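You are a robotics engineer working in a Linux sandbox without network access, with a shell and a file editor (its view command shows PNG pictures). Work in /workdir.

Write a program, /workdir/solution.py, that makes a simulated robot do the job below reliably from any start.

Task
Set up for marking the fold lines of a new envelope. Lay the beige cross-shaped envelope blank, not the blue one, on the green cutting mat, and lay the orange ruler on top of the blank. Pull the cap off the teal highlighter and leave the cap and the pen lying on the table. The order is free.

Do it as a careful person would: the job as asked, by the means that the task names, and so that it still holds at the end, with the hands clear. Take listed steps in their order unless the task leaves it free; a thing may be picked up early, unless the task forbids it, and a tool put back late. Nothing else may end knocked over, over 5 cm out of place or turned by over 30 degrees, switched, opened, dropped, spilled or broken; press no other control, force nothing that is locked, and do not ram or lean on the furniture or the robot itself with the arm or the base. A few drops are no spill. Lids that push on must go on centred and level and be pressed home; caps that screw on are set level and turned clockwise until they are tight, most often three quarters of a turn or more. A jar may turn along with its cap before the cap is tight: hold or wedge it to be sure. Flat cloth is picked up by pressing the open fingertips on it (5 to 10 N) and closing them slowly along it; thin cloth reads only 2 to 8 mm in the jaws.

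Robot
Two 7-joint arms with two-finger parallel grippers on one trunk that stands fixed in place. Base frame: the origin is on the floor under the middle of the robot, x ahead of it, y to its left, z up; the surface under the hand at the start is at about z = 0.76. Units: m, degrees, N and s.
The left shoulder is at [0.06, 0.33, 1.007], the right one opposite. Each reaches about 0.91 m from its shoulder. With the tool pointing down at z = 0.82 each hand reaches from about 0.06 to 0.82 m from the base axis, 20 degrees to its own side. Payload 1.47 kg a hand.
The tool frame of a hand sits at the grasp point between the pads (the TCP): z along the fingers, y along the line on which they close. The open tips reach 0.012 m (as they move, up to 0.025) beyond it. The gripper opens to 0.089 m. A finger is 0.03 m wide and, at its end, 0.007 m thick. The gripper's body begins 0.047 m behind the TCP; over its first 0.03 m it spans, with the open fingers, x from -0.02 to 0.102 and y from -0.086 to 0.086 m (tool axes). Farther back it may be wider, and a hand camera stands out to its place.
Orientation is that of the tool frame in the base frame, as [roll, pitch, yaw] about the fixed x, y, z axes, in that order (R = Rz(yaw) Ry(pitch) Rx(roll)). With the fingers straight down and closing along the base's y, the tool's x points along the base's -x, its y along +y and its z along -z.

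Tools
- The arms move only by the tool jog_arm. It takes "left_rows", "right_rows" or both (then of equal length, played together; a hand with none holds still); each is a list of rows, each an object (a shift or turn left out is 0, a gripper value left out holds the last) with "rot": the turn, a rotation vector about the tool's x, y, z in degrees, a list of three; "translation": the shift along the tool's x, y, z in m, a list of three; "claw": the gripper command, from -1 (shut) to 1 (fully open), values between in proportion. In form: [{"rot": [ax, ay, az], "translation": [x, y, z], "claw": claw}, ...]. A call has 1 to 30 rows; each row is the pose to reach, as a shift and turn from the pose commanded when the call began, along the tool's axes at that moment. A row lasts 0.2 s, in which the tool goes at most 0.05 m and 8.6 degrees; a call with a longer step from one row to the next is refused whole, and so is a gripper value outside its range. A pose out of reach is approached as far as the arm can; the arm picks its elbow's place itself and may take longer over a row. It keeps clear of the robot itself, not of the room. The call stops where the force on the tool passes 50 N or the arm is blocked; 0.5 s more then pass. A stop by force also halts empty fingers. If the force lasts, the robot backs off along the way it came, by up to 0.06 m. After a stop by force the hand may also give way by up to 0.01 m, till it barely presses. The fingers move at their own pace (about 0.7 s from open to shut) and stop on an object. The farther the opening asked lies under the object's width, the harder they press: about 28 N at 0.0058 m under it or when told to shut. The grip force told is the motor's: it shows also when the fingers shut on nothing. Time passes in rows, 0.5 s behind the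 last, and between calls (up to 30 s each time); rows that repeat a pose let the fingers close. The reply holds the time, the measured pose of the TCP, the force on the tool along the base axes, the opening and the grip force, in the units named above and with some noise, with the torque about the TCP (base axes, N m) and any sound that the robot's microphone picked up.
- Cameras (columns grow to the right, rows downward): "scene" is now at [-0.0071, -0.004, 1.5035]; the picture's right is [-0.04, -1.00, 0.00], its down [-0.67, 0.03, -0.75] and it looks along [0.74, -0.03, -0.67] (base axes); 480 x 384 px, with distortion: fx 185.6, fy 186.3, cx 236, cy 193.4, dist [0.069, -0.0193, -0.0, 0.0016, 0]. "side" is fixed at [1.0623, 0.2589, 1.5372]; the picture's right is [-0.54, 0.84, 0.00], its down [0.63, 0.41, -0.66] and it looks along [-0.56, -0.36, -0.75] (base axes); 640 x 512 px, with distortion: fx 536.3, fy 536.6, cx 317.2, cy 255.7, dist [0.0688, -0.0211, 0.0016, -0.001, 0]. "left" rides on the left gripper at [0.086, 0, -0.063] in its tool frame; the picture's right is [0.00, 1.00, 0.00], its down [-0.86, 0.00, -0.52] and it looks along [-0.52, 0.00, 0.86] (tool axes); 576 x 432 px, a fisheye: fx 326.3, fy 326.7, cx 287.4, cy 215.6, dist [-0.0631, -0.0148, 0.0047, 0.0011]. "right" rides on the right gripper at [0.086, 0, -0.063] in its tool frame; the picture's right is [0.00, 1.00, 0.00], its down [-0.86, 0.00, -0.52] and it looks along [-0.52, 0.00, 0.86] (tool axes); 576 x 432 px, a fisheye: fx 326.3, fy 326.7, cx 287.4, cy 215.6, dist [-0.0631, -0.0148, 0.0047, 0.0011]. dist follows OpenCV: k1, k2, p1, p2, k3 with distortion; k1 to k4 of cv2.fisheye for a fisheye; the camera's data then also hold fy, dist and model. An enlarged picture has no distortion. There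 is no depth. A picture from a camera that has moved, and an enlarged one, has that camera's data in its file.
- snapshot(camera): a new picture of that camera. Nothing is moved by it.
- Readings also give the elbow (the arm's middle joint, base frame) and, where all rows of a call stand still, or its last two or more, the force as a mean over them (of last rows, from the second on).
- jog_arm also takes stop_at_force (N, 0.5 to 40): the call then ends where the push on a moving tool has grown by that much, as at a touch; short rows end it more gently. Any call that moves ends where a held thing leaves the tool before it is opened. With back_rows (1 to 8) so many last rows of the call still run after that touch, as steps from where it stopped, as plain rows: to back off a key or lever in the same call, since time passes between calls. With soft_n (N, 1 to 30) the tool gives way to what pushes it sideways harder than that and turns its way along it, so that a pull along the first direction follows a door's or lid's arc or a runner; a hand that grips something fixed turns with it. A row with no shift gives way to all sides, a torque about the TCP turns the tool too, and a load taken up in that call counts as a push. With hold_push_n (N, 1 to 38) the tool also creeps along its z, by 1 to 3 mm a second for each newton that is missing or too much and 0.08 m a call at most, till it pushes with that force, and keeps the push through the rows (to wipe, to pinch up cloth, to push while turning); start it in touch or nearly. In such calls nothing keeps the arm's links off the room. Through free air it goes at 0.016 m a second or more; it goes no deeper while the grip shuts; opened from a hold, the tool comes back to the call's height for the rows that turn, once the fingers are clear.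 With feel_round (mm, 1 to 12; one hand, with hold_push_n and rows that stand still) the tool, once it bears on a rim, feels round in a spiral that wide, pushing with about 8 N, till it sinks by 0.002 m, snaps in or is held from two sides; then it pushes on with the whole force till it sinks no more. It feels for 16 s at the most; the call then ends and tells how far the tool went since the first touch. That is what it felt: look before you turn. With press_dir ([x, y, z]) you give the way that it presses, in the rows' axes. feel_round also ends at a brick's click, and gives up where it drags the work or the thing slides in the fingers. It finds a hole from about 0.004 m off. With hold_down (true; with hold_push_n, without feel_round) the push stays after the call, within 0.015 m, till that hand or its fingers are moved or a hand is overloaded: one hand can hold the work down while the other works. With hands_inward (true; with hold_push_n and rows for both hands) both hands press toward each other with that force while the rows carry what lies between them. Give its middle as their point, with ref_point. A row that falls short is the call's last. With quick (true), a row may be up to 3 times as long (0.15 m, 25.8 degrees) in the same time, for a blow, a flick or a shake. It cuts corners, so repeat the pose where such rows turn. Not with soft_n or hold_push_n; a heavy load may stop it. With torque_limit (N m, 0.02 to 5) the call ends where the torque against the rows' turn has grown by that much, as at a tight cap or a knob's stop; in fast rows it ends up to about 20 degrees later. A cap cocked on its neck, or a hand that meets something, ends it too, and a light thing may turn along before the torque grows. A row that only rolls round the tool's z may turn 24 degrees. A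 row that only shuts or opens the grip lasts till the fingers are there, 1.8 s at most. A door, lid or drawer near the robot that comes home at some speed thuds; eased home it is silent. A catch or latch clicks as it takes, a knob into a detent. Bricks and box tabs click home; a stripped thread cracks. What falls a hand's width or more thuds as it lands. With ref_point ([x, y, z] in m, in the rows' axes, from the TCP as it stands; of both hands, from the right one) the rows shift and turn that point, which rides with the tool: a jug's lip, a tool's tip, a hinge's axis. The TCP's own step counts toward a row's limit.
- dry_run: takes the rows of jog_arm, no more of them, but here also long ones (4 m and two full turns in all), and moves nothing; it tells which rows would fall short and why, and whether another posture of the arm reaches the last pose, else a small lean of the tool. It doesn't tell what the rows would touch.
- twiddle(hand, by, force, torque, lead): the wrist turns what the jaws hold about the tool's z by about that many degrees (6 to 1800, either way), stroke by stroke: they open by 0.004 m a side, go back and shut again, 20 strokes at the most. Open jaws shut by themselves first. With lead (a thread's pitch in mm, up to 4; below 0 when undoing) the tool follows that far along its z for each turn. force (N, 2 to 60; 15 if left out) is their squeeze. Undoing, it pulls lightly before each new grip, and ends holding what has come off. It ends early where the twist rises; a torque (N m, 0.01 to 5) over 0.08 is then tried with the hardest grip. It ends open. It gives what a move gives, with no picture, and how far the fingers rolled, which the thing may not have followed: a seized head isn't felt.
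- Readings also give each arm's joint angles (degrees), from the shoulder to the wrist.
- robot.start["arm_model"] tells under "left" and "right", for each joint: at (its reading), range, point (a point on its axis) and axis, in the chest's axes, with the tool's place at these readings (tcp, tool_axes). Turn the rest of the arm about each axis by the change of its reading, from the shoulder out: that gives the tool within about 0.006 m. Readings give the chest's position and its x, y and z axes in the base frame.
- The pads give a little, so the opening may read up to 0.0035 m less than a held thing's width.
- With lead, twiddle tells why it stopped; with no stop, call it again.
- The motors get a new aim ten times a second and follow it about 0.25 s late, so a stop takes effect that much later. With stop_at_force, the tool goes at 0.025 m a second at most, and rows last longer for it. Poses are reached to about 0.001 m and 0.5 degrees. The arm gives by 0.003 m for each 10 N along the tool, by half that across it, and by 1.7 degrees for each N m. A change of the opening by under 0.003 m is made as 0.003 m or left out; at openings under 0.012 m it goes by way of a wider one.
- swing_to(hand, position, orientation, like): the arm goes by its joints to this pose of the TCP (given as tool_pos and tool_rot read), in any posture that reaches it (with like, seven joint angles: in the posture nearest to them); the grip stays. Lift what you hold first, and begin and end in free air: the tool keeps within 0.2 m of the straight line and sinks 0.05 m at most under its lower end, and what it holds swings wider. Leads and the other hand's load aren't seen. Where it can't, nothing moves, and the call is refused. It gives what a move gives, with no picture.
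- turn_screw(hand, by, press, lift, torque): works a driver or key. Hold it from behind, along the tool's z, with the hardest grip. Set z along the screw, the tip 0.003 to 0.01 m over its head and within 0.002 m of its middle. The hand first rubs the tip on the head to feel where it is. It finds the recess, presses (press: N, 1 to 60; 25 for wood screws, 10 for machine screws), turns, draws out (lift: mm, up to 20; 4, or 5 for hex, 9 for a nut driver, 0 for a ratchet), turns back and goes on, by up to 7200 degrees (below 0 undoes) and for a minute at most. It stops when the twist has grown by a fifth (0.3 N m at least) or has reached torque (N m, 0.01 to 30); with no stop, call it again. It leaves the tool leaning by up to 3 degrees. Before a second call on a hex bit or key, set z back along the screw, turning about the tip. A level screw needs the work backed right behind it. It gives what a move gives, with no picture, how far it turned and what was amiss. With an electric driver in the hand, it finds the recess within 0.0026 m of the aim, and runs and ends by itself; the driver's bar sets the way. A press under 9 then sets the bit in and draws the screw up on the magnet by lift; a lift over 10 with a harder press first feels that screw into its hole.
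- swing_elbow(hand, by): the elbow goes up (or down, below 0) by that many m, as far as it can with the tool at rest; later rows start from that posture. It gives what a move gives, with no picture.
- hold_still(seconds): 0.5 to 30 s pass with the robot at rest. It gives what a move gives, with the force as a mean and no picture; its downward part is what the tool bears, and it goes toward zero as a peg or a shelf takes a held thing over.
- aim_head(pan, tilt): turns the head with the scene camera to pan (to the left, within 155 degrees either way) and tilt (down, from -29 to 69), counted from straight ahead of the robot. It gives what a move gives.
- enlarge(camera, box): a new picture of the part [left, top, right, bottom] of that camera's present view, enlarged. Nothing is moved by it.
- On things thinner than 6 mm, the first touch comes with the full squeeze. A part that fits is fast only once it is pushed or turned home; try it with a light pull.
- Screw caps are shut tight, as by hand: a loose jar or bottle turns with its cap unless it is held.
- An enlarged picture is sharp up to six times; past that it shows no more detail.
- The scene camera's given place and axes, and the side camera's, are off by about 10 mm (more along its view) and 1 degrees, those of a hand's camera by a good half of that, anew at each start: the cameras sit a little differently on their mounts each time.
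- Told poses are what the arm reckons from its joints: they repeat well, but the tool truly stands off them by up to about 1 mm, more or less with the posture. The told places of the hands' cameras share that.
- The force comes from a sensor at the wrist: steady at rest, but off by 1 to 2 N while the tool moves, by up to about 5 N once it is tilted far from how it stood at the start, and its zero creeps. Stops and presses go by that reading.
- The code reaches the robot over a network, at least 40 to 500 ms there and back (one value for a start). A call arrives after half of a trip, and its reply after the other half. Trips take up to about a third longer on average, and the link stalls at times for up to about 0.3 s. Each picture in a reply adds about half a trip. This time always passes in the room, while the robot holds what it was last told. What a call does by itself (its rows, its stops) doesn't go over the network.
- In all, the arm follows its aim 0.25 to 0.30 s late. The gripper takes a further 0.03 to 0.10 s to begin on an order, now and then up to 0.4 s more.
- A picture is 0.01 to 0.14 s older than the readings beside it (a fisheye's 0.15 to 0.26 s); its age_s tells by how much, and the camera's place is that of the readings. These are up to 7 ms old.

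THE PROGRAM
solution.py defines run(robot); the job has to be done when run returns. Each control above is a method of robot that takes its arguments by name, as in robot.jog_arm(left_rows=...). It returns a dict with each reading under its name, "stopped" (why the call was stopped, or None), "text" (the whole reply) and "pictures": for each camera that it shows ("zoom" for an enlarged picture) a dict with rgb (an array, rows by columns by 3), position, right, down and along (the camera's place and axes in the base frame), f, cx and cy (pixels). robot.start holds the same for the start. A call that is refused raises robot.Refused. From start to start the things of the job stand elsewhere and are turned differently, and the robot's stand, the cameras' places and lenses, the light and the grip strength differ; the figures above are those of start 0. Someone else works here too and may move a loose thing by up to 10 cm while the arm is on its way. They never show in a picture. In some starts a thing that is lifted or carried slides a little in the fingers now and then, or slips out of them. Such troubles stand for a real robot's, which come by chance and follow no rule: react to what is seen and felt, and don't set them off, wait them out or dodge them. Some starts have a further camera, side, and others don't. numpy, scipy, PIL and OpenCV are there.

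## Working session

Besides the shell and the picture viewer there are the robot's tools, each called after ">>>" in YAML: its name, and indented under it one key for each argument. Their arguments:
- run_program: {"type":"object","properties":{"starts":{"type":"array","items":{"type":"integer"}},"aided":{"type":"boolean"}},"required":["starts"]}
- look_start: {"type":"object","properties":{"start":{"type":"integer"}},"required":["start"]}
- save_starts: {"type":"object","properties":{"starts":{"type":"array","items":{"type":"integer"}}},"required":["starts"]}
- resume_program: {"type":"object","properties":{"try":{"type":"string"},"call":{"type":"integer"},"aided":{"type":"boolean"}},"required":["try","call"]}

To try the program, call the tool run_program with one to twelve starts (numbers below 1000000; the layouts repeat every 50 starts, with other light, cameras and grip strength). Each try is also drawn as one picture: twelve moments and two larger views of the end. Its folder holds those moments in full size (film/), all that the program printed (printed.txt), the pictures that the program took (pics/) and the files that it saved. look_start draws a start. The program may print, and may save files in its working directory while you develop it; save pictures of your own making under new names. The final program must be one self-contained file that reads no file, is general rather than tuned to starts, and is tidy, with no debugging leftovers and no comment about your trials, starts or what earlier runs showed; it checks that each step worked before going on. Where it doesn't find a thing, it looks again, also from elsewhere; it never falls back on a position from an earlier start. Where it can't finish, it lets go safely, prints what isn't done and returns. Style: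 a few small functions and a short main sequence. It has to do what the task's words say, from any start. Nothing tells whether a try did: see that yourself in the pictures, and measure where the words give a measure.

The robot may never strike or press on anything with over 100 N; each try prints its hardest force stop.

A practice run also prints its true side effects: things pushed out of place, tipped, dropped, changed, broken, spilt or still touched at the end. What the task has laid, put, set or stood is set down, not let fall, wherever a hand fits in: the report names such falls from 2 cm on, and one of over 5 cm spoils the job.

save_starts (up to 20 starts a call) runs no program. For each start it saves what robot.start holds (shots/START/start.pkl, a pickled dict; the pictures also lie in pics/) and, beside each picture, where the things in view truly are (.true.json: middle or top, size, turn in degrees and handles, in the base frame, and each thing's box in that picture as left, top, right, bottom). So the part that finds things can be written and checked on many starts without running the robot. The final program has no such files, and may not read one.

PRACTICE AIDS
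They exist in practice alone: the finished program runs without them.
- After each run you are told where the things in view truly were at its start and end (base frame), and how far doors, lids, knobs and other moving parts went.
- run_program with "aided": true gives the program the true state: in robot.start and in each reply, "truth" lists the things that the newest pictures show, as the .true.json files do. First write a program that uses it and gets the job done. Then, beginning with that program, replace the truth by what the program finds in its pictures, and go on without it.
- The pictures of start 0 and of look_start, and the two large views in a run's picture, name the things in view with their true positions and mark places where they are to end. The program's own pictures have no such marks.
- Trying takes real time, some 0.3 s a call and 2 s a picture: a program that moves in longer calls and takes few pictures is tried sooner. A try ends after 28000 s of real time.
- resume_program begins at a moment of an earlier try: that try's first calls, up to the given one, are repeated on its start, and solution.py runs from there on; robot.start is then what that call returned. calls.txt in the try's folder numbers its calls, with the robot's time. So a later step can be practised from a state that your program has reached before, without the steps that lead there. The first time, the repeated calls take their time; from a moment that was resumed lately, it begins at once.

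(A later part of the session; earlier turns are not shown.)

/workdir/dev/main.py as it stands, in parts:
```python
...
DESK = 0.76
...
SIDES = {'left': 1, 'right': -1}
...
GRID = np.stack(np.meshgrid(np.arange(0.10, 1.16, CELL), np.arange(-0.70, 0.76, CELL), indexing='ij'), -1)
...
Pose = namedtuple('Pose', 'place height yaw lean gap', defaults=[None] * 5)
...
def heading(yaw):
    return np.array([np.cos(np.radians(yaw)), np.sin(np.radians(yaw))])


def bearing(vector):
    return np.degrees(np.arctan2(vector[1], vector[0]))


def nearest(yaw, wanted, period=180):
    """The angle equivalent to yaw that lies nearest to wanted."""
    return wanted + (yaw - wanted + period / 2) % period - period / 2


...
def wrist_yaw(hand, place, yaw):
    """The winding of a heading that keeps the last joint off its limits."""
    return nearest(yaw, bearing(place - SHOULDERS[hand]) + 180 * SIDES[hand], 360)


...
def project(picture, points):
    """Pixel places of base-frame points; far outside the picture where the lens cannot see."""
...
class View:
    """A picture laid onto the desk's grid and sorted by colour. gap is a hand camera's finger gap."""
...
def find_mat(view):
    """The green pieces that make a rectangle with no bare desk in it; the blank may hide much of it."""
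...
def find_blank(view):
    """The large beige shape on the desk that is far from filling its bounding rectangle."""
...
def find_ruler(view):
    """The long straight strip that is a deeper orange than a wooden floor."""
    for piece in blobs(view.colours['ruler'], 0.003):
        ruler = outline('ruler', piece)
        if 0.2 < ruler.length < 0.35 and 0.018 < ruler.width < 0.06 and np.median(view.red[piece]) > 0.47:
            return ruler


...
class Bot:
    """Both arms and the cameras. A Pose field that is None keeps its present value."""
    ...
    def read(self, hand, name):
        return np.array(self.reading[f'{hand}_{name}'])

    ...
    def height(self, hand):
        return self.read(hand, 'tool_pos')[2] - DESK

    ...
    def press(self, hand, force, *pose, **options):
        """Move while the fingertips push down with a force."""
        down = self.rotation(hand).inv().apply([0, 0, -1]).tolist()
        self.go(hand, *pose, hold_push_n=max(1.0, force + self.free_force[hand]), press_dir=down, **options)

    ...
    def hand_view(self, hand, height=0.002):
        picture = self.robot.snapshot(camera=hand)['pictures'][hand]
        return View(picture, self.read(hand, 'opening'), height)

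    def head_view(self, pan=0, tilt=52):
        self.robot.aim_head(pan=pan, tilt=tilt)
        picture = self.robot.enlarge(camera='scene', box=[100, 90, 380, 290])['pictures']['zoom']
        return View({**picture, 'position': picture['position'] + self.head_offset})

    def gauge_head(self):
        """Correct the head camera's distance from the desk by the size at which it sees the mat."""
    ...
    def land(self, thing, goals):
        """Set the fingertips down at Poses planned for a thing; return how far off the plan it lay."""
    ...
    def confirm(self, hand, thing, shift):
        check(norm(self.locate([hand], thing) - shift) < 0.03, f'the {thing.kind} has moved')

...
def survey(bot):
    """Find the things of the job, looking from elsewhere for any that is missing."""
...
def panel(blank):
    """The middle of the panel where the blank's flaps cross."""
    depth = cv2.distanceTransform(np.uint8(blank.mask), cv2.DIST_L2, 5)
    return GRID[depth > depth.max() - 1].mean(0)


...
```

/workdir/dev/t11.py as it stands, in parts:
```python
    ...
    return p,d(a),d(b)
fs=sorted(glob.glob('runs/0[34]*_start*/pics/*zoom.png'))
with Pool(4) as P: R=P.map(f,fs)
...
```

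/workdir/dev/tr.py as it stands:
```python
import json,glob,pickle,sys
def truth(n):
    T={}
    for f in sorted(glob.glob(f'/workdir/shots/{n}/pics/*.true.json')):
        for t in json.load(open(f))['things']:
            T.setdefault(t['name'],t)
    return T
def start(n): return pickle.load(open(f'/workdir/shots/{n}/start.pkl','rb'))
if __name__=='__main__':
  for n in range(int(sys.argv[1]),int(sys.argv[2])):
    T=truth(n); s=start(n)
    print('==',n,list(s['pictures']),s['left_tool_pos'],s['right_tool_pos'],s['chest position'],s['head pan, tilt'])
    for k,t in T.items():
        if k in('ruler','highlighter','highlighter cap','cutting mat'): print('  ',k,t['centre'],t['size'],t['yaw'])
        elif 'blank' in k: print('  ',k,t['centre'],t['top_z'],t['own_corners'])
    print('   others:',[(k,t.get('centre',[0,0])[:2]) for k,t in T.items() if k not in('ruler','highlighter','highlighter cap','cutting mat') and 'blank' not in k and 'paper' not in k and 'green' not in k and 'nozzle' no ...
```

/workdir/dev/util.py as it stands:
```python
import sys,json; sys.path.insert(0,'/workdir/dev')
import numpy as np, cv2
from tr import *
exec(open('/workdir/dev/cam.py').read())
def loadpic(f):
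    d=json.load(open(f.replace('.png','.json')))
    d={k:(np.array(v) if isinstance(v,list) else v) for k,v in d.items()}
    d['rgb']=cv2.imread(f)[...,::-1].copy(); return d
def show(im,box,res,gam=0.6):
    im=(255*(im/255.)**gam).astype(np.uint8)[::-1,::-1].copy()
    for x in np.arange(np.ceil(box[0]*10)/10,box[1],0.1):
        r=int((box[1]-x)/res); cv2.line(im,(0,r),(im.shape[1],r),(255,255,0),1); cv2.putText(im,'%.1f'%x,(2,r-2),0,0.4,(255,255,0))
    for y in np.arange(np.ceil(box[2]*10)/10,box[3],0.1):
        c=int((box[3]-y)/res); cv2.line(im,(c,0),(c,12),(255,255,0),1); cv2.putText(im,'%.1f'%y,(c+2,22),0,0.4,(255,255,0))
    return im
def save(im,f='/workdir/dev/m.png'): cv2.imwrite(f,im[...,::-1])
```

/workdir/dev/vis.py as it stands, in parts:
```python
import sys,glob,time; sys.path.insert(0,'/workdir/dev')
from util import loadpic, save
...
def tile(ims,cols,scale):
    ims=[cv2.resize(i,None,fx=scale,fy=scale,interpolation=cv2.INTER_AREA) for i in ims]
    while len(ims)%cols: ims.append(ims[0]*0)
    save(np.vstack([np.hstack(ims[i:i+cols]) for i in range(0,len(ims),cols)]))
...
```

View /workdir/runs/048_start217/film.png

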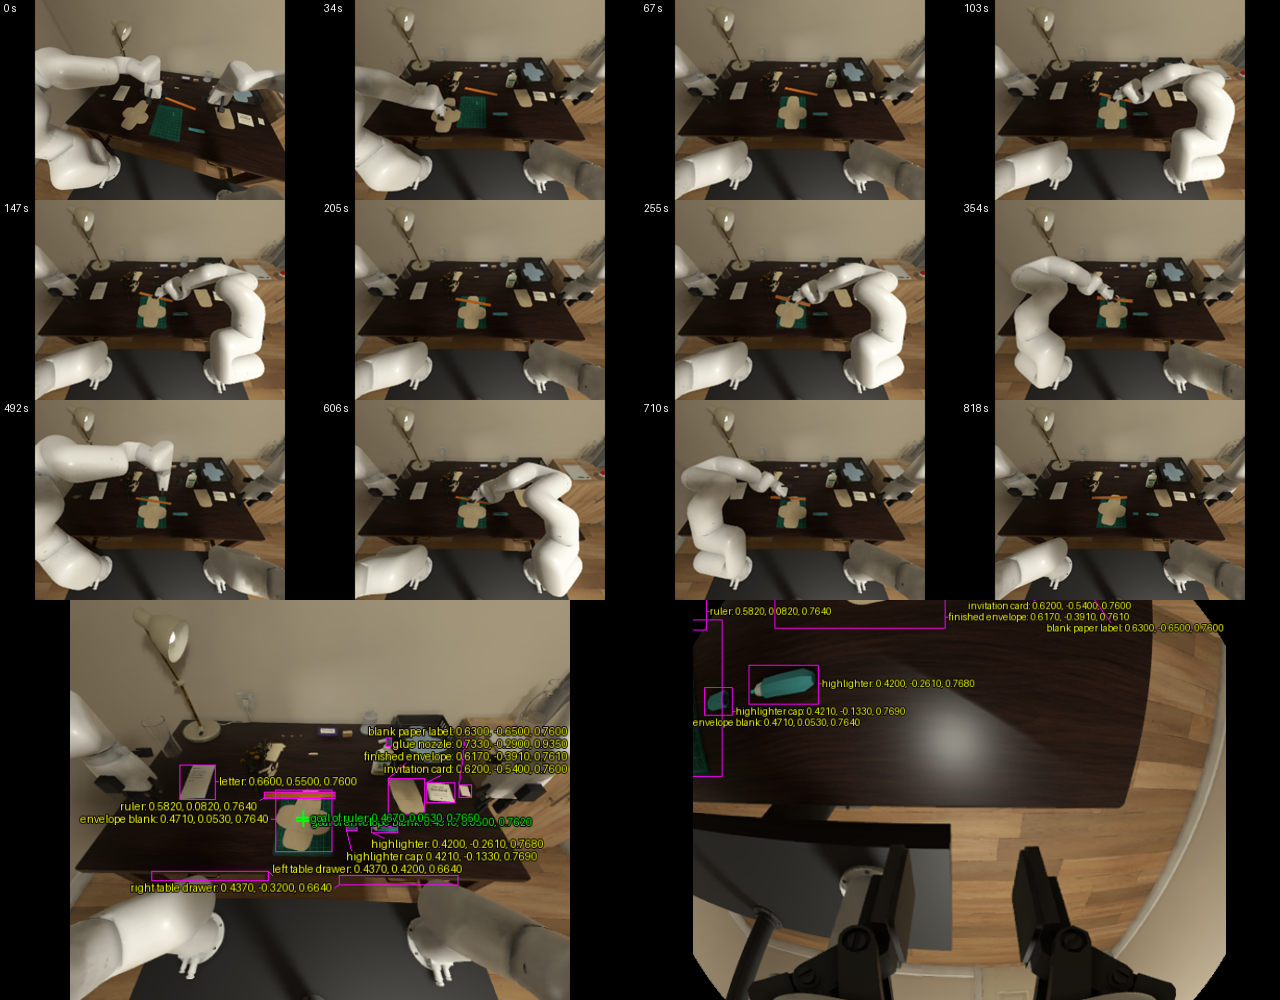

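```bash
cd /workdir && ls runs/048_start217 runs/048_start217/pics | head -100 && cat runs/048_start217/printed.txt && sed -n 1,190p runs/048_start217/calls.txt | cut -c1-200
```

```text
runs/048_start217:
calls.txt
film
film.png
pics
printed.txt
solution.py

runs/048_start217/pics:
000_left.json
000_left.png
000_right.json
000_right.png
000_scene.json
000_scene.png
000_side.json
000_side.png
006_zoom.json
006_zoom.png
010_zoom.json
010_zoom.png
013_left.json
013_left.png
016_left.json
016_left.png
020_left.json
020_left.png
029_zoom.json
029_zoom.png
038_zoom.json
038_zoom.png
042_left.json
042_left.png
046_left.json
046_left.png
054_zoom.json
054_zoom.png
058_right.json
058_right.png
062_right.json
062_right.png
087_zoom.json
087_zoom.png
091_right.json
091_right.png
095_right.json
095_right.png
147_zoom.json
147_zoom.png
150_left.json
150_left.png
154_left.json
154_left.png
160_zoom.json
160_zoom.png
164_right.json
164_right.png
168_right.json
168_right.png
217_zoom.json
217_zoom.png
221_left.json
221_left.png
224_left.json
224_left.png
231_zoom.json
231_zoom.png
234_left.json
234_left.png
237_left.json
237_left.png
286_zoom.json
286_zoom.png
289_left.json
289_left.png
292_left.json
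292_left.png
299_zoom.json
299_zoom.png
302_right.json
302_right.png
305_right.json
305_right.png
356_zoom.json
356_zoom.png
359_left.json
359_left.png
362_left.json
362_left.png
369_zoom.json
369_zoom.png
372_right.json
372_right.png
375_right.json
375_right.png
422_zoom.json
422_zoom.png
426_left.json
426_left.png
429_left.json
Setback while laying the ruler on the blank: stopped in row 9 (right hand): the held thing left the tool; the commanded pose is now the measured one
Setback while laying the ruler on the blank: stopped in row 6 (right hand): the held thing left the tool; the commanded pose is now the measured one
Setback while laying the ruler on the blank: the fingers found no hold on the ruler
Setback while laying the ruler on the blank: the fingers found no hold on the ruler
Setback while laying the ruler on the blank: the fingers found no hold on the ruler
Setback while laying the ruler on the blank: the fingers found no hold on the ruler
Setback while laying the ruler on the blank: the fingers found no hold on the ruler
Setback while laying the ruler on the blank: the fingers found no hold on the ruler
Not done: laying the blank on the mat; laying the ruler on the blank
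1 5.1 s jog_arm
2 6.7 s jog_arm
3 8.4 s swing_to
4 9.8 s aim_head
5 10.1 s enlarge
6 11.2 s jog_arm
7 12.5 s aim_head
8 12.7 s enlarge
9 17.0 s jog_arm
10 17.3 s snapshot
11 19.2 s jog_arm
12 20.8 s jog_arm
13 21.1 s snapshot
14 22.6 s jog_arm
15 25.1 s jog_arm
16 25.4 s snapshot
17 27.3 s jog_arm
18 28.7 s jog_arm
19 29.9 s jog_arm
20 31.6 s jog_arm
21 32.9 s jog_arm
22 34.2 s aim_head
23 34.4 s enlarge
24 37.2 s jog_arm
25 38.2 s jog_arm
26 40.6 s jog_arm
27 44.2 s jog_arm
28 45.7 s swing_to
29 47.0 s aim_head
30 47.2 s enlarge
31 51.0 s jog_arm
32 52.6 s jog_arm
33 52.8 s snapshot
34 54.4 s jog_arm
35 56.2 s jog_arm
36 56.5 s snapshot
37 60.4 s jog_arm
38 61.3 s jog_arm
39 63.7 s jog_arm
40 67.1 s jog_arm
41 68.3 s aim_head
42 68.6 s enlarge
43 72.3 s jog_arm
44 73.9 s jog_arm
45 74.1 s snapshot
46 75.9 s jog_arm
47 77.9 s jog_arm
48 78.2 s snapshot
49 79.7 s jog_arm
50 81.1 s jog_arm
51 82.5 s jog_arm
52 83.9 s jog_arm
53 85.5 s jog_arm
54 87.3 s jog_arm
55 88.6 s jog_arm
56 90.2 s jog_arm
57 91.3 s jog_arm
58 92.9 s jog_arm
59 94.0 s jog_arm
60 96.2 s jog_arm
61 98.5 s jog_arm
62 99.9 s jog_arm
63 102.7 s jog_arm
64 104.2 s jog_arm
65 106.4 s jog_arm
66 110.8 s jog_arm
67 112.0 s aim_head
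68 112.3 s enlarge
69 116.7 s jog_arm
70 118.2 s jog_arm
71 118.5 s snapshot
72 121.0 s jog_arm
73 123.0 s jog_arm
74 123.2 s snapshot
75 124.7 s jog_arm
76 125.8 s jog_arm
77 127.1 s jog_arm
78 128.4 s jog_arm
79 129.4 s jog_arm
80 130.7 s jog_arm
81 132.1 s jog_arm
82 133.1 s jog_arm
83 134.4 s jog_arm
84 135.8 s jog_arm
85 136.7 s jog_arm
86 138.1 s jog_arm
87 139.5 s jog_arm
88 140.4 s jog_arm
89 141.7 s jog_arm
90 143.1 s jog_arm
91 144.0 s jog_arm
92 145.3 s jog_arm
93 146.7 s jog_arm
94 147.7 s jog_arm
95 149.0 s jog_arm
96 150.4 s jog_arm
97 151.6 s jog_arm
98 153.0 s jog_arm
99 154.5 s jog_arm
100 156.3 s jog_arm
101 157.7 s jog_arm
102 159.2 s jog_arm
103 160.5 s jog_arm
104 162.1 s jog_arm
105 163.2 s jog_arm
106 164.6 s jog_arm
107 166.1 s jog_arm
108 167.4 s jog_arm
109 169.0 s jog_arm
110 170.1 s jog_arm
111 171.5 s jog_arm
112 173.1 s jog_arm
113 174.3 s jog_arm
114 176.1 s jog_arm
115 177.6 s jog_arm
116 179.8 s jog_arm
117 183.6 s jog_arm
118 184.8 s aim_head
119 185.1 s enlarge
120 189.1 s jog_arm
121 190.7 s jog_arm
122 190.9 s snapshot
123 192.5 s jog_arm
124 194.6 s jog_arm
125 194.9 s snapshot
126 196.5 s jog_arm
127 197.4 s jog_arm
128 199.8 s jog_arm
129 203.4 s jog_arm
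130 204.6 s aim_head
131 204.9 s enlarge
132 209.5 s jog_arm
133 211.9 s jog_arm
134 212.2 s snapshot
135 214.1 s jog_arm
136 215.9 s jog_arm
137 216.2 s snapshot
138 217.8 s jog_arm
139 219.3 s jog_arm
140 220.6 s jog_arm
141 222.6 s jog_arm
142 223.5 s jog_arm
143 224.9 s jog_arm
144 226.3 s jog_arm
145 227.8 s jog_arm
146 229.1 s jog_arm
147 231.0 s jog_arm
148 232.0 s jog_arm
149 233.3 s jog_arm
150 234.7 s jog_arm
151 236.2 s jog_arm
152 237.5 s jog_arm
153 238.9 s jog_arm
154 240.4 s jog_arm
155 241.7 s jog_arm
156 243.1 s jog_arm
157 244.6 s jog_arm
158 245.9 s jog_arm
159 247.2 s jog_arm
160 248.3 s jog_arm
161 249.7 s jog_arm
162 251.3 s jog_arm
163 253.0 s jog_arm
164 255.1 s jog_arm
165 256.2 s jog_arm
166 257.8 s jog_arm
167 259.0 s jog_arm
168 260.6 s jog_arm
169 261.8 s jog_arm
170 263.3 s jog_arm
171 264.5 s jog_arm
172 266.1 s jog_arm
173 267.2 s jog_arm
174 268.8 s jog_arm
175 269.9 s jog_arm
176 271.5 s jog_arm
177 272.6 s jog_arm
178 273.6 s jog_arm
179 276.0 s jog_arm
180 279.7 s jog_arm
181 281.0 s aim_head
182 281.2 s enlarge
183 285.9 s jog_arm
184 288.2 s jog_arm
185 288.7 s snapshot
186 290.3 s jog_arm
187 292.3 s jog_arm
188 292.5 s snapshot
189 293.9 s jog_arm
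190 294.9 s jog_arm
```

```bash
cd /workdir && cat dev/mont.py; P=runs/048_start217/pics; python - <<'E'
import sys; sys.path.insert(0,'/workdir/dev')
from vis import *
P='/workdir/runs/048_start217/pics/'
ims=[]
for f in sorted(glob.glob(P+'*zoom.png'))[4:]:
    p=loadpic(f); v=View(p)
    b,r,m=find_blank(v),find_ruler(v),find_mat(v)
    d=lambda t: None if not t else (np.round(t.centre*1000).astype(int).tolist(), round(t.yaw))
    print(f[-12:],d(m),d(b),d(r))
    c,rr=project(p,np.dstack([GRID,np.full(GRID.shape[:2],DESK)]))
    im=cv2.remap(p['rgb'],c,rr,cv2.INTER_LINEAR); im=(255*(im/255.)**.7).astype(np.uint8)
    im=np.ascontiguousarray(im[80:330,240:500][::-1,::-1]); cv2.putText(im,f[-12:-9],(3,20),0,.7,(255,255,255),2); ims.append(im)
tile(ims[:15],5,1.1)
E
```

```text
import sys
from PIL import Image, ImageDraw
# usage: mont.py cols width crop|- files...
cols=int(sys.argv[1]); w=int(sys.argv[2]); crop=sys.argv[3]; fs=sys.argv[4:]
ims=[]
for f in fs:
    m=Image.open(f).convert('RGB')
    if crop!='-': m=m.crop(tuple(int(v) for v in crop.split(',')))
    m=m.resize((w,int(m.height*w/m.width)),Image.LANCZOS)
    ImageDraw.Draw(m).text((3,3),'/'.join(f.split('/')[-3::2]),fill=(255,255,0))
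    ims.append(m)
h=max(m.height for m in ims)
W=Image.new('RGB',(w*cols,h*((len(ims)+cols-1)//cols)))
for i,m in enumerate(ims): W.paste(m,(w*(i%cols),h*(i//cols)))
W.save('/workdir/dev/m.png')
054_zoom.png ([451, 46], -1) ([449, 44], -1) ([660, -23], 74)
087_zoom.png ([451, 46], -1) ([439, 44], 0) ([586, 23], 72)
147_zoom.png ([451, 46], -1) ([476, 50], -9) ([561, 38], 71)
160_zoom.png ([451, 46], -1) ([451, 47], -2) ([537, 45], 77)
217_zoom.png ([451, 46], -1) ([454, 59], -7) ([547, 45], 79)
231_zoom.png ([451, 46], -1) ([451, 45], -1) ([547, 41], 84)
286_zoom.png ([451, 46], -1) ([459, 36], 1) ([552, 35], 78)
299_zoom.png ([451, 46], -1) ([449, 46], -2) ([543, 41], 76)
356_zoom.png ([451, 46], -1) ([463, 61], -13) ([554, 40], 74)
369_zoom.png ([451, 46], -1) ([451, 46], -2) ([548, 42], 79)
422_zoom.png ([451, 46], -1) ([467, 54], -9) ([559, 46], 78)
435_zoom.png ([451, 46], -1) ([451, 46], -1) ([551, 49], 75)
489_zoom.png ([451, 46], -1) ([462, 80], -52) ([559, 38], 67)
503_zoom.png ([450, 46], -1) ([450, 44], -3) ([577, 90], 84)
565_zoom.png ([437, 46], -1) ([473, 48], -13) ([585, 76], -89)
582_zoom.png ([437, 46], -1) ([473, 48], -12) ([585, 76], -89)
```

View /workdir/dev/m.png

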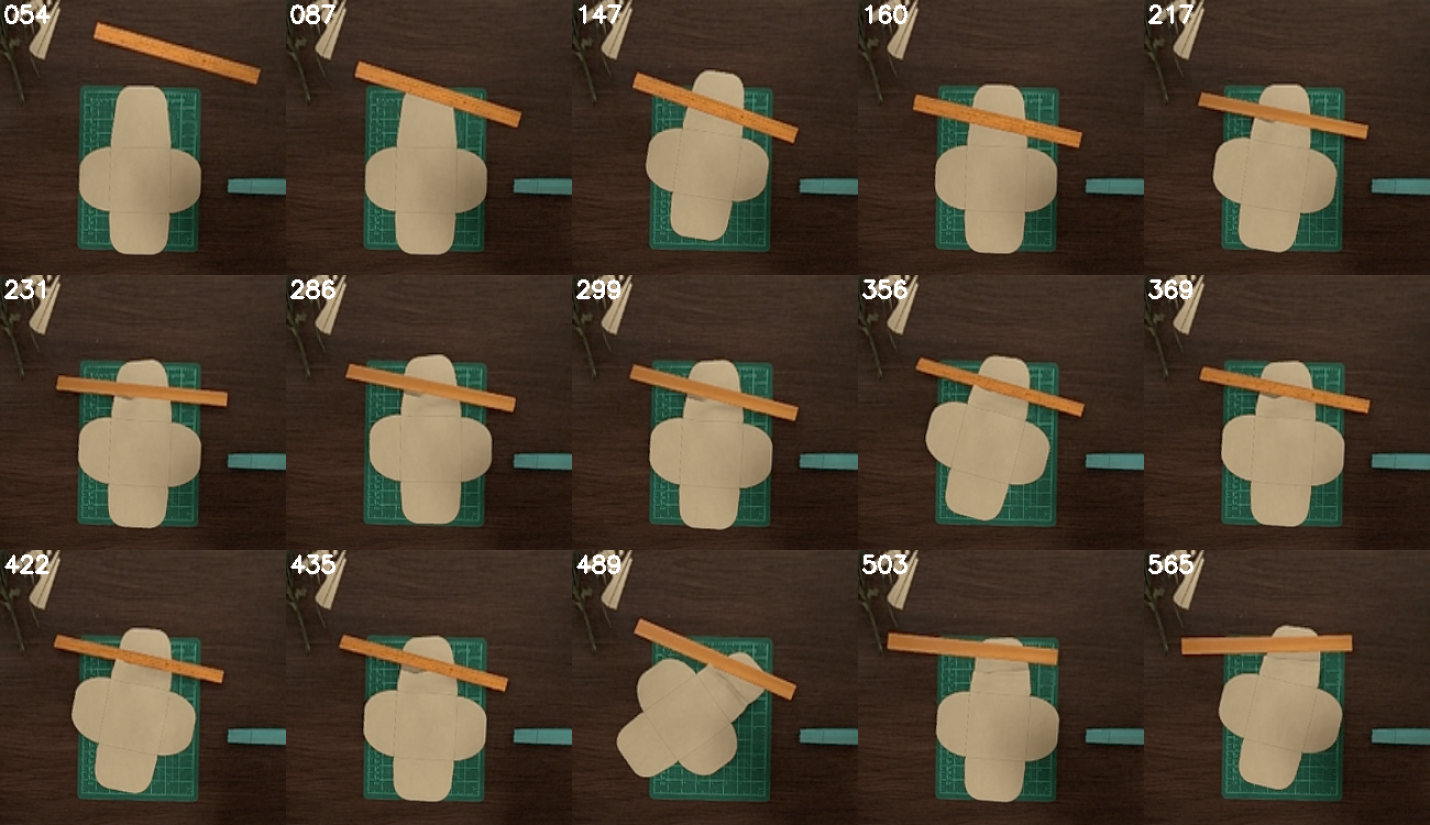

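```bash
cd /workdir && cp dev/main.py dev/main_v8.py && cat > dev/x1.py <<'E'

def show(bot, tag):
    s = survey(bot)
    d = lambda t: None if not t else (np.round(t.centre*1000).astype(int).tolist(), round(t.yaw))
    print(tag, 'mat', d(s.mat), 'blank', d(s.blank), 'ruler', d(s.ruler))
    return s

def run(robot):
    bot = Bot(robot)
    bot.turns = {h: (180.0 * s, 0.0) for h, s in SIDES.items()}
    bot.gauge_head()
    scene = show(bot, 'before')
    ruler, blank = scene.ruler, scene.blank
    hand = 'left'
    yaw = wrist_yaw(hand, ruler.centre, nearest(ruler.yaw + 90, 180))
    shift = bot.land(ruler, {hand: Pose(ruler.centre, None, yaw, 0, 0.066)})
    print('height', bot.height(hand), shift)
    bot.confirm(hand, ruler, shift)
    bot.press(hand, 3, wait=1)
    bot.press(hand, 3, (ruler.centre + blank.centre) / 2 + shift, step=0.008)
    bot.hand_view(hand); bot.head_view(); print(bot.read(hand, 'force'), bot.height(hand))
    bot.press(hand, 3, blank.centre + shift, step=0.008)
    bot.hand_view(hand); bot.head_view(); print(bot.read(hand, 'force'), bot.height(hand))
    bot.press(hand, 3, None, None, yaw + nearest(blank.yaw - ruler.yaw, 0), turn=3)
    bot.hand_view(hand); bot.head_view(); print(bot.read(hand, 'force'), bot.height(hand))
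    show(bot, 'after')
E
cat dev/main.py dev/x1.py > solution.py
```

```text
(no output)
```

>>> resume_program:
  try: "048_start217"
  call: 66

```text
start 217: the program ran to its end; ended at 155 s after 31 calls; force stops 0; side effects: none; picture: runs/049_start217/film.png
truly, at the start (base frame, m): envelope blank middle [0.454, 0.317, 0.761], its own corners [[0.325, 0.388, 0.76], [0.307, 0.304, 0.76], [0.592, 0.25, 0.765], [0.607, 0.322, 0.765]], 100% lying open; green mat top [0.45, 0.051, 0.762], turned 0.0 degrees; ruler middle [0.664, -0.016, 0.761], turned -105.0 degrees; highlighter middle [0.42, -0.18, 0.768], turned -89.0 degrees; highlighter cap middle [0.419, -0.133, 0.769], turned 91.0 degrees; cutting mat middle [0.45, 0.05, 0.761], turned 0.0 degrees; glue nozzle middle [0.733, -0.29, 0.935], turned to 0.0 degrees (shut 0.0, open 180.0); glue bottle middle [0.733, -0.29, 0.842], turned -90.0 degrees; finished envelope middle [0.617, -0.391, 0.761], its own corners [[0.505, -0.356, 0.76], [0.511, -0.442, 0.76], [0.594, -0.43, 0.761], [0.589, -0.356, 0.761]], 52% lying open; right table drawer middle [0.437, -0.32, 0.664], slid to 0.0 (shut 0.0, open 0.31); long thin paper wedge middle [0.697, 0.219, 0.76], its own corners [[0.653, 0.242, 0.76], [0.649, 0.229, 0.76], [0.744, 0.201, 0.76], [0.743, 0.205, 0.76]], 100% lying open; long wide paper wedge middle [0.71, 0.226, 0.76], its own corners [[0.666, 0.258, 0.761], [0.653, 0.244, 0.76], [0.76, 0.201, 0.761], [0.666, 0.258, 0.761]], 100% lying open; paper scrap middle [0.731, 0.222, 0.76], its own corners [[0.725, 0.226, 0.76], [0.725, 0.226, 0.76], [0.733, 0.217, 0.76], [0.733, 0.228, 0.76]], 100% lying open; paper scrap middle [0.729, 0.242, 0.76], its own corners [[0.722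, 0.246, 0.76], [0.714, 0.237, 0.76], [0.74, 0.243, 0.76], [0.74, 0.243, 0.76]], 100% lying open; paper strip middle [0.731, 0.234, 0.76], its own corners [[0.703, 0.234, 0.76], [0.703, 0.234, 0.76], [0.754, 0.234, 0.76], [0.738, 0.241, 0.76]], 100% lying open; paper strip middle [0.736, 0.266, 0.76], its own corners [[0.716, 0.283, 0.76], [0.743, 0.242, 0.76], [0.758, 0.251, 0.76], [0.727, 0.289, 0.76]], 100% lying open
truly, at the end (base frame, m): envelope blank middle [0.383, 0.178, 0.762], its own corners [[0.348, 0.323, 0.76], [0.274, 0.279, 0.76], [0.427, 0.032, 0.763], [0.491, 0.069, 0.763]], 100% lying open; green mat top [0.45, 0.05, 0.762], turned 0.0 degrees; ruler middle [0.438, 0.047, 0.764], turned -175.0 degrees; highlighter middle [0.42, -0.18, 0.768], turned -89.0 degrees; left table drawer middle [0.437, 0.42, 0.664], slid to 0.0 (shut 0.0, open 0.31); invitation card middle [0.62, -0.54, 0.76], its own corners [[0.573, -0.486, 0.76], [0.563, -0.583, 0.76], [0.666, -0.594, 0.76], [0.677, -0.497, 0.76]], 100% lying open; finished envelope middle [0.617, -0.391, 0.761], its own corners [[0.505, -0.356, 0.76], [0.511, -0.442, 0.76], [0.594, -0.43, 0.761], [0.589, -0.356, 0.761]], 52% lying open; right table drawer middle [0.437, -0.32, 0.664], slid to 0.0 (shut 0.0, open 0.31); letter middle [0.66, 0.55, 0.76], its own corners [[0.551, 0.593, 0.76], [0.56, 0.488, 0.76], [0.769, 0.507, 0.76], [0.76, 0.611, 0.76]], 100% lying open; blank paper label middle [0.63, -0.65, 0.76], its own corners [[0.597, -0.662, 0.76], [0.656, -0.673, 0.76], [0.662, -0.638, 0.76], [0.603, -0.628, 0.76]], 100% lying open; glue nozzle middle [0.733, -0.29, 0.935], turned to 0.0 degrees (shut 0.0, open 180.0); highlighter cap middle [0.419, -0.133, 0.769], turned 91.0 degrees
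truly, parts that move: glue nozzle turns from 0 (shut) to 180 (open) degrees: 0 at the start, 0 to 0 on the way, 0 at the end; right table drawer slides from 0 (shut) to 310 (open) mm: 0 at the start, 0 to 0 on the way, 0 at the end; left table drawer slides from 0 (shut) to 310 (open) mm: 0 at the start, 0 to 0 on the way, 0 at the end
before mat ([451, 46], -1) blank ([439, 44], 0) ruler ([588, 22], 72)
height 0.025399999999999978 [-0.002  0.004]
[ 1.  -0.2  4.5] 0.0252
[0.8 0.3 3.9] 0.0252
[0.1 0.2 3.2] 0.025399999999999978
after mat ([453, 56], -1) blank ([394, 177], -61) ruler ([443, 53], 4)
```

```bash
cd /workdir && python dev/mont.py 4 400 - $(ls runs/049_start217/pics/*.png | tail -9 | head -8)
```

```text
(no output)
```

View /workdir/dev/m.png

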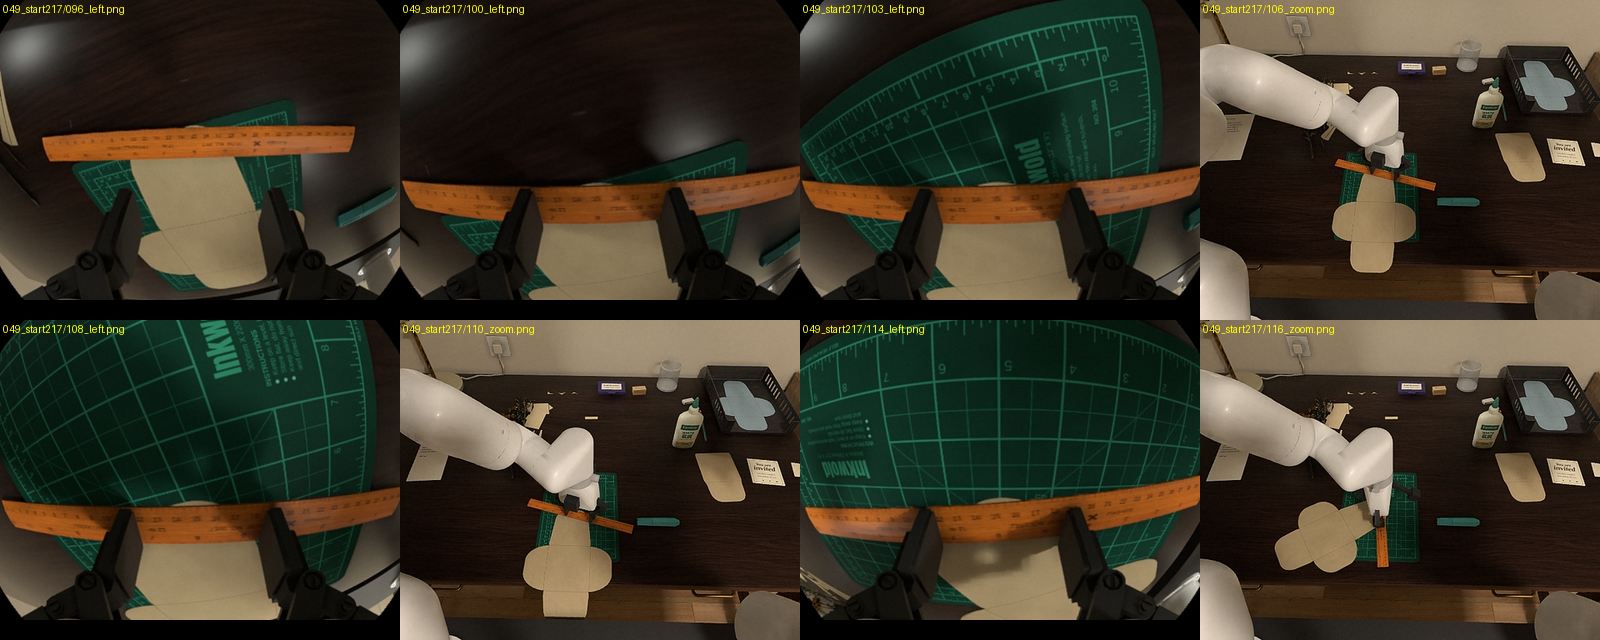

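```bash
cd /workdir && cat > dev/x1.py <<'E'

def show(bot, tag):
    s = survey(bot)
    d = lambda t: None if not t else (np.round(t.centre*1000).astype(int).tolist(), round(t.yaw))
    print(tag, 'mat', d(s.mat), 'blank', d(s.blank), 'ruler', d(s.ruler))
    return s

def run(robot):
    bot = Bot(robot)
    bot.turns = {h: (180.0 * s, 0.0) for h, s in SIDES.items()}
    bot.gauge_head()
    scene = show(bot, 'before')
    ruler, blank = scene.ruler, scene.blank
    hand, holder = 'left', 'right'
    turn = nearest(blank.yaw - ruler.yaw, 0, 90)
    across = nearest(ruler.yaw + turn + 90, bearing(blank.centre - ruler.centre))
    place = panel(blank) + 0.095 * heading(across)
    bot.land(blank, {holder: Pose(place, None, wrist_yaw(holder, place, across + 180), 25, 0.055)})
    bot.press(holder, 6, wait=1, hold_down=True)
    yaw = wrist_yaw(hand, ruler.centre, across - turn)
    shift = bot.land(ruler, {hand: Pose(ruler.centre, None, yaw, 0, 0.066)})
    print('height', bot.height(hand), shift)
    bot.confirm(hand, ruler, shift)
    bot.press(hand, 2, wait=1)
    for f in (.2,.5,.75,1):
        bot.press(hand, 2, ruler.centre + f * (blank.centre - ruler.centre) + shift, None, yaw + f * turn, step=0.008)
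        bot.hand_view(holder); bot.head_view(); print(bot.read(hand, 'force'), bot.height(hand), bot.read(holder, 'force'))
    show(bot, 'after')
E
cat dev/main.py dev/x1.py > solution.py
```

```text
(no output)
```

>>> resume_program:
  try: "048_start217"
  call: 66

```text
start 217: the program ran to its end; ended at 169 s after 42 calls; force stops 0; side effects: none; picture: runs/050_start217/film.png
truly, at the start (base frame, m): envelope blank middle [0.454, 0.317, 0.761], its own corners [[0.325, 0.388, 0.76], [0.307, 0.304, 0.76], [0.592, 0.25, 0.765], [0.607, 0.322, 0.765]], 100% lying open; green mat top [0.45, 0.051, 0.762], turned 0.0 degrees; ruler middle [0.664, -0.016, 0.761], turned -105.0 degrees; highlighter middle [0.42, -0.18, 0.768], turned -89.0 degrees; highlighter cap middle [0.419, -0.133, 0.769], turned 91.0 degrees; cutting mat middle [0.45, 0.05, 0.761], turned 0.0 degrees; glue nozzle middle [0.733, -0.29, 0.935], turned to 0.0 degrees (shut 0.0, open 180.0); glue bottle middle [0.733, -0.29, 0.842], turned -90.0 degrees; finished envelope middle [0.617, -0.391, 0.761], its own corners [[0.505, -0.356, 0.76], [0.511, -0.442, 0.76], [0.594, -0.43, 0.761], [0.589, -0.356, 0.761]], 52% lying open; right table drawer middle [0.437, -0.32, 0.664], slid to 0.0 (shut 0.0, open 0.31); long thin paper wedge middle [0.697, 0.219, 0.76], its own corners [[0.653, 0.242, 0.76], [0.649, 0.229, 0.76], [0.744, 0.201, 0.76], [0.743, 0.205, 0.76]], 100% lying open; long wide paper wedge middle [0.71, 0.226, 0.76], its own corners [[0.666, 0.258, 0.761], [0.653, 0.244, 0.76], [0.76, 0.201, 0.761], [0.666, 0.258, 0.761]], 100% lying open; paper scrap middle [0.731, 0.222, 0.76], its own corners [[0.725, 0.226, 0.76], [0.725, 0.226, 0.76], [0.733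, 0.217, 0.76], [0.733, 0.228, 0.76]], 100% lying open; paper scrap middle [0.729, 0.242, 0.76], its own corners [[0.722, 0.246, 0.76], [0.714, 0.237, 0.76], [0.74, 0.243, 0.76], [0.74, 0.243, 0.76]], 100% lying open; paper strip middle [0.731, 0.234, 0.76], its own corners [[0.703, 0.234, 0.76], [0.703, 0.234, 0.76], [0.754, 0.234, 0.76], [0.738, 0.241, 0.76]], 100% lying open; paper strip middle [0.736, 0.266, 0.76], its own corners [[0.716, 0.283, 0.76], [0.743, 0.242, 0.76], [0.758, 0.251, 0.76], [0.727, 0.289, 0.76]], 100% lying open
truly, at the end (base frame, m): envelope blank middle [0.444, 0.049, 0.763], its own corners [[0.302, 0.092, 0.763], [0.302, 0.006, 0.763], [0.593, 0.012, 0.763], [0.593, 0.086, 0.763]], 100% lying open; green mat top [0.45, 0.051, 0.762], turned 0.0 degrees; ruler middle [0.437, 0.052, 0.764], turned -88.0 degrees; highlighter middle [0.42, -0.18, 0.768], turned -89.0 degrees; left table drawer middle [0.437, 0.42, 0.664], slid to 0.0 (shut 0.0, open 0.31); invitation card middle [0.62, -0.54, 0.76], its own corners [[0.573, -0.486, 0.76], [0.563, -0.583, 0.76], [0.666, -0.594, 0.76], [0.677, -0.497, 0.76]], 100% lying open; finished envelope middle [0.617, -0.391, 0.761], its own corners [[0.505, -0.356, 0.76], [0.511, -0.442, 0.76], [0.594, -0.43, 0.761], [0.589, -0.356, 0.761]], 52% lying open; right table drawer middle [0.437, -0.32, 0.664], slid to 0.0 (shut 0.0, open 0.31); letter middle [0.66, 0.55, 0.76], its own corners [[0.551, 0.593, 0.76], [0.56, 0.488, 0.76], [0.769, 0.507, 0.76], [0.76, 0.611, 0.76]], 100% lying open; blank paper label middle [0.63, -0.65, 0.76], its own corners [[0.597, -0.662, 0.76], [0.656, -0.673, 0.76], [0.662, -0.638, 0.76], [0.603, -0.628, 0.76]], 100% lying open; glue nozzle middle [0.733, -0.29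, 0.935], turned to 0.0 degrees (shut 0.0, open 180.0); highlighter cap middle [0.419, -0.133, 0.769], turned 91.0 degrees
truly, parts that move: glue nozzle turns from 0 (shut) to 180 (open) degrees: 0 at the start, 0 to 0 on the way, 0 at the end; right table drawer slides from 0 (shut) to 310 (open) mm: 0 at the start, 0 to 0 on the way, 0 at the end; left table drawer slides from 0 (shut) to 310 (open) mm: 0 at the start, 0 to 0 on the way, 0 at the end
before mat ([451, 46], -1) blank ([439, 44], 0) ruler ([588, 22], 72)
height 0.025499999999999967 [0.    0.006]
[0.8 0.2 2.6] 0.025499999999999967 [ 1.  -0.3  6.3]
[ 0.  -0.2  1.1] 0.025399999999999978 [ 0.9 -0.3  6.3]
[0.7 0.5 3.1] 0.025399999999999978 [ 0.2 -0.6  7.2]
[1.  0.  2.7] 0.025399999999999978 [ 0.5 -0.3  6.6]
after mat ([453, 52], -1) blank ([451, 52], -1) ruler ([442, 54], -90)
```

```bash
cd /workdir && python dev/mont.py 4 400 - $(ls runs/050_start217/pics/*.png | tail -12)
```

```text
(no output)
```

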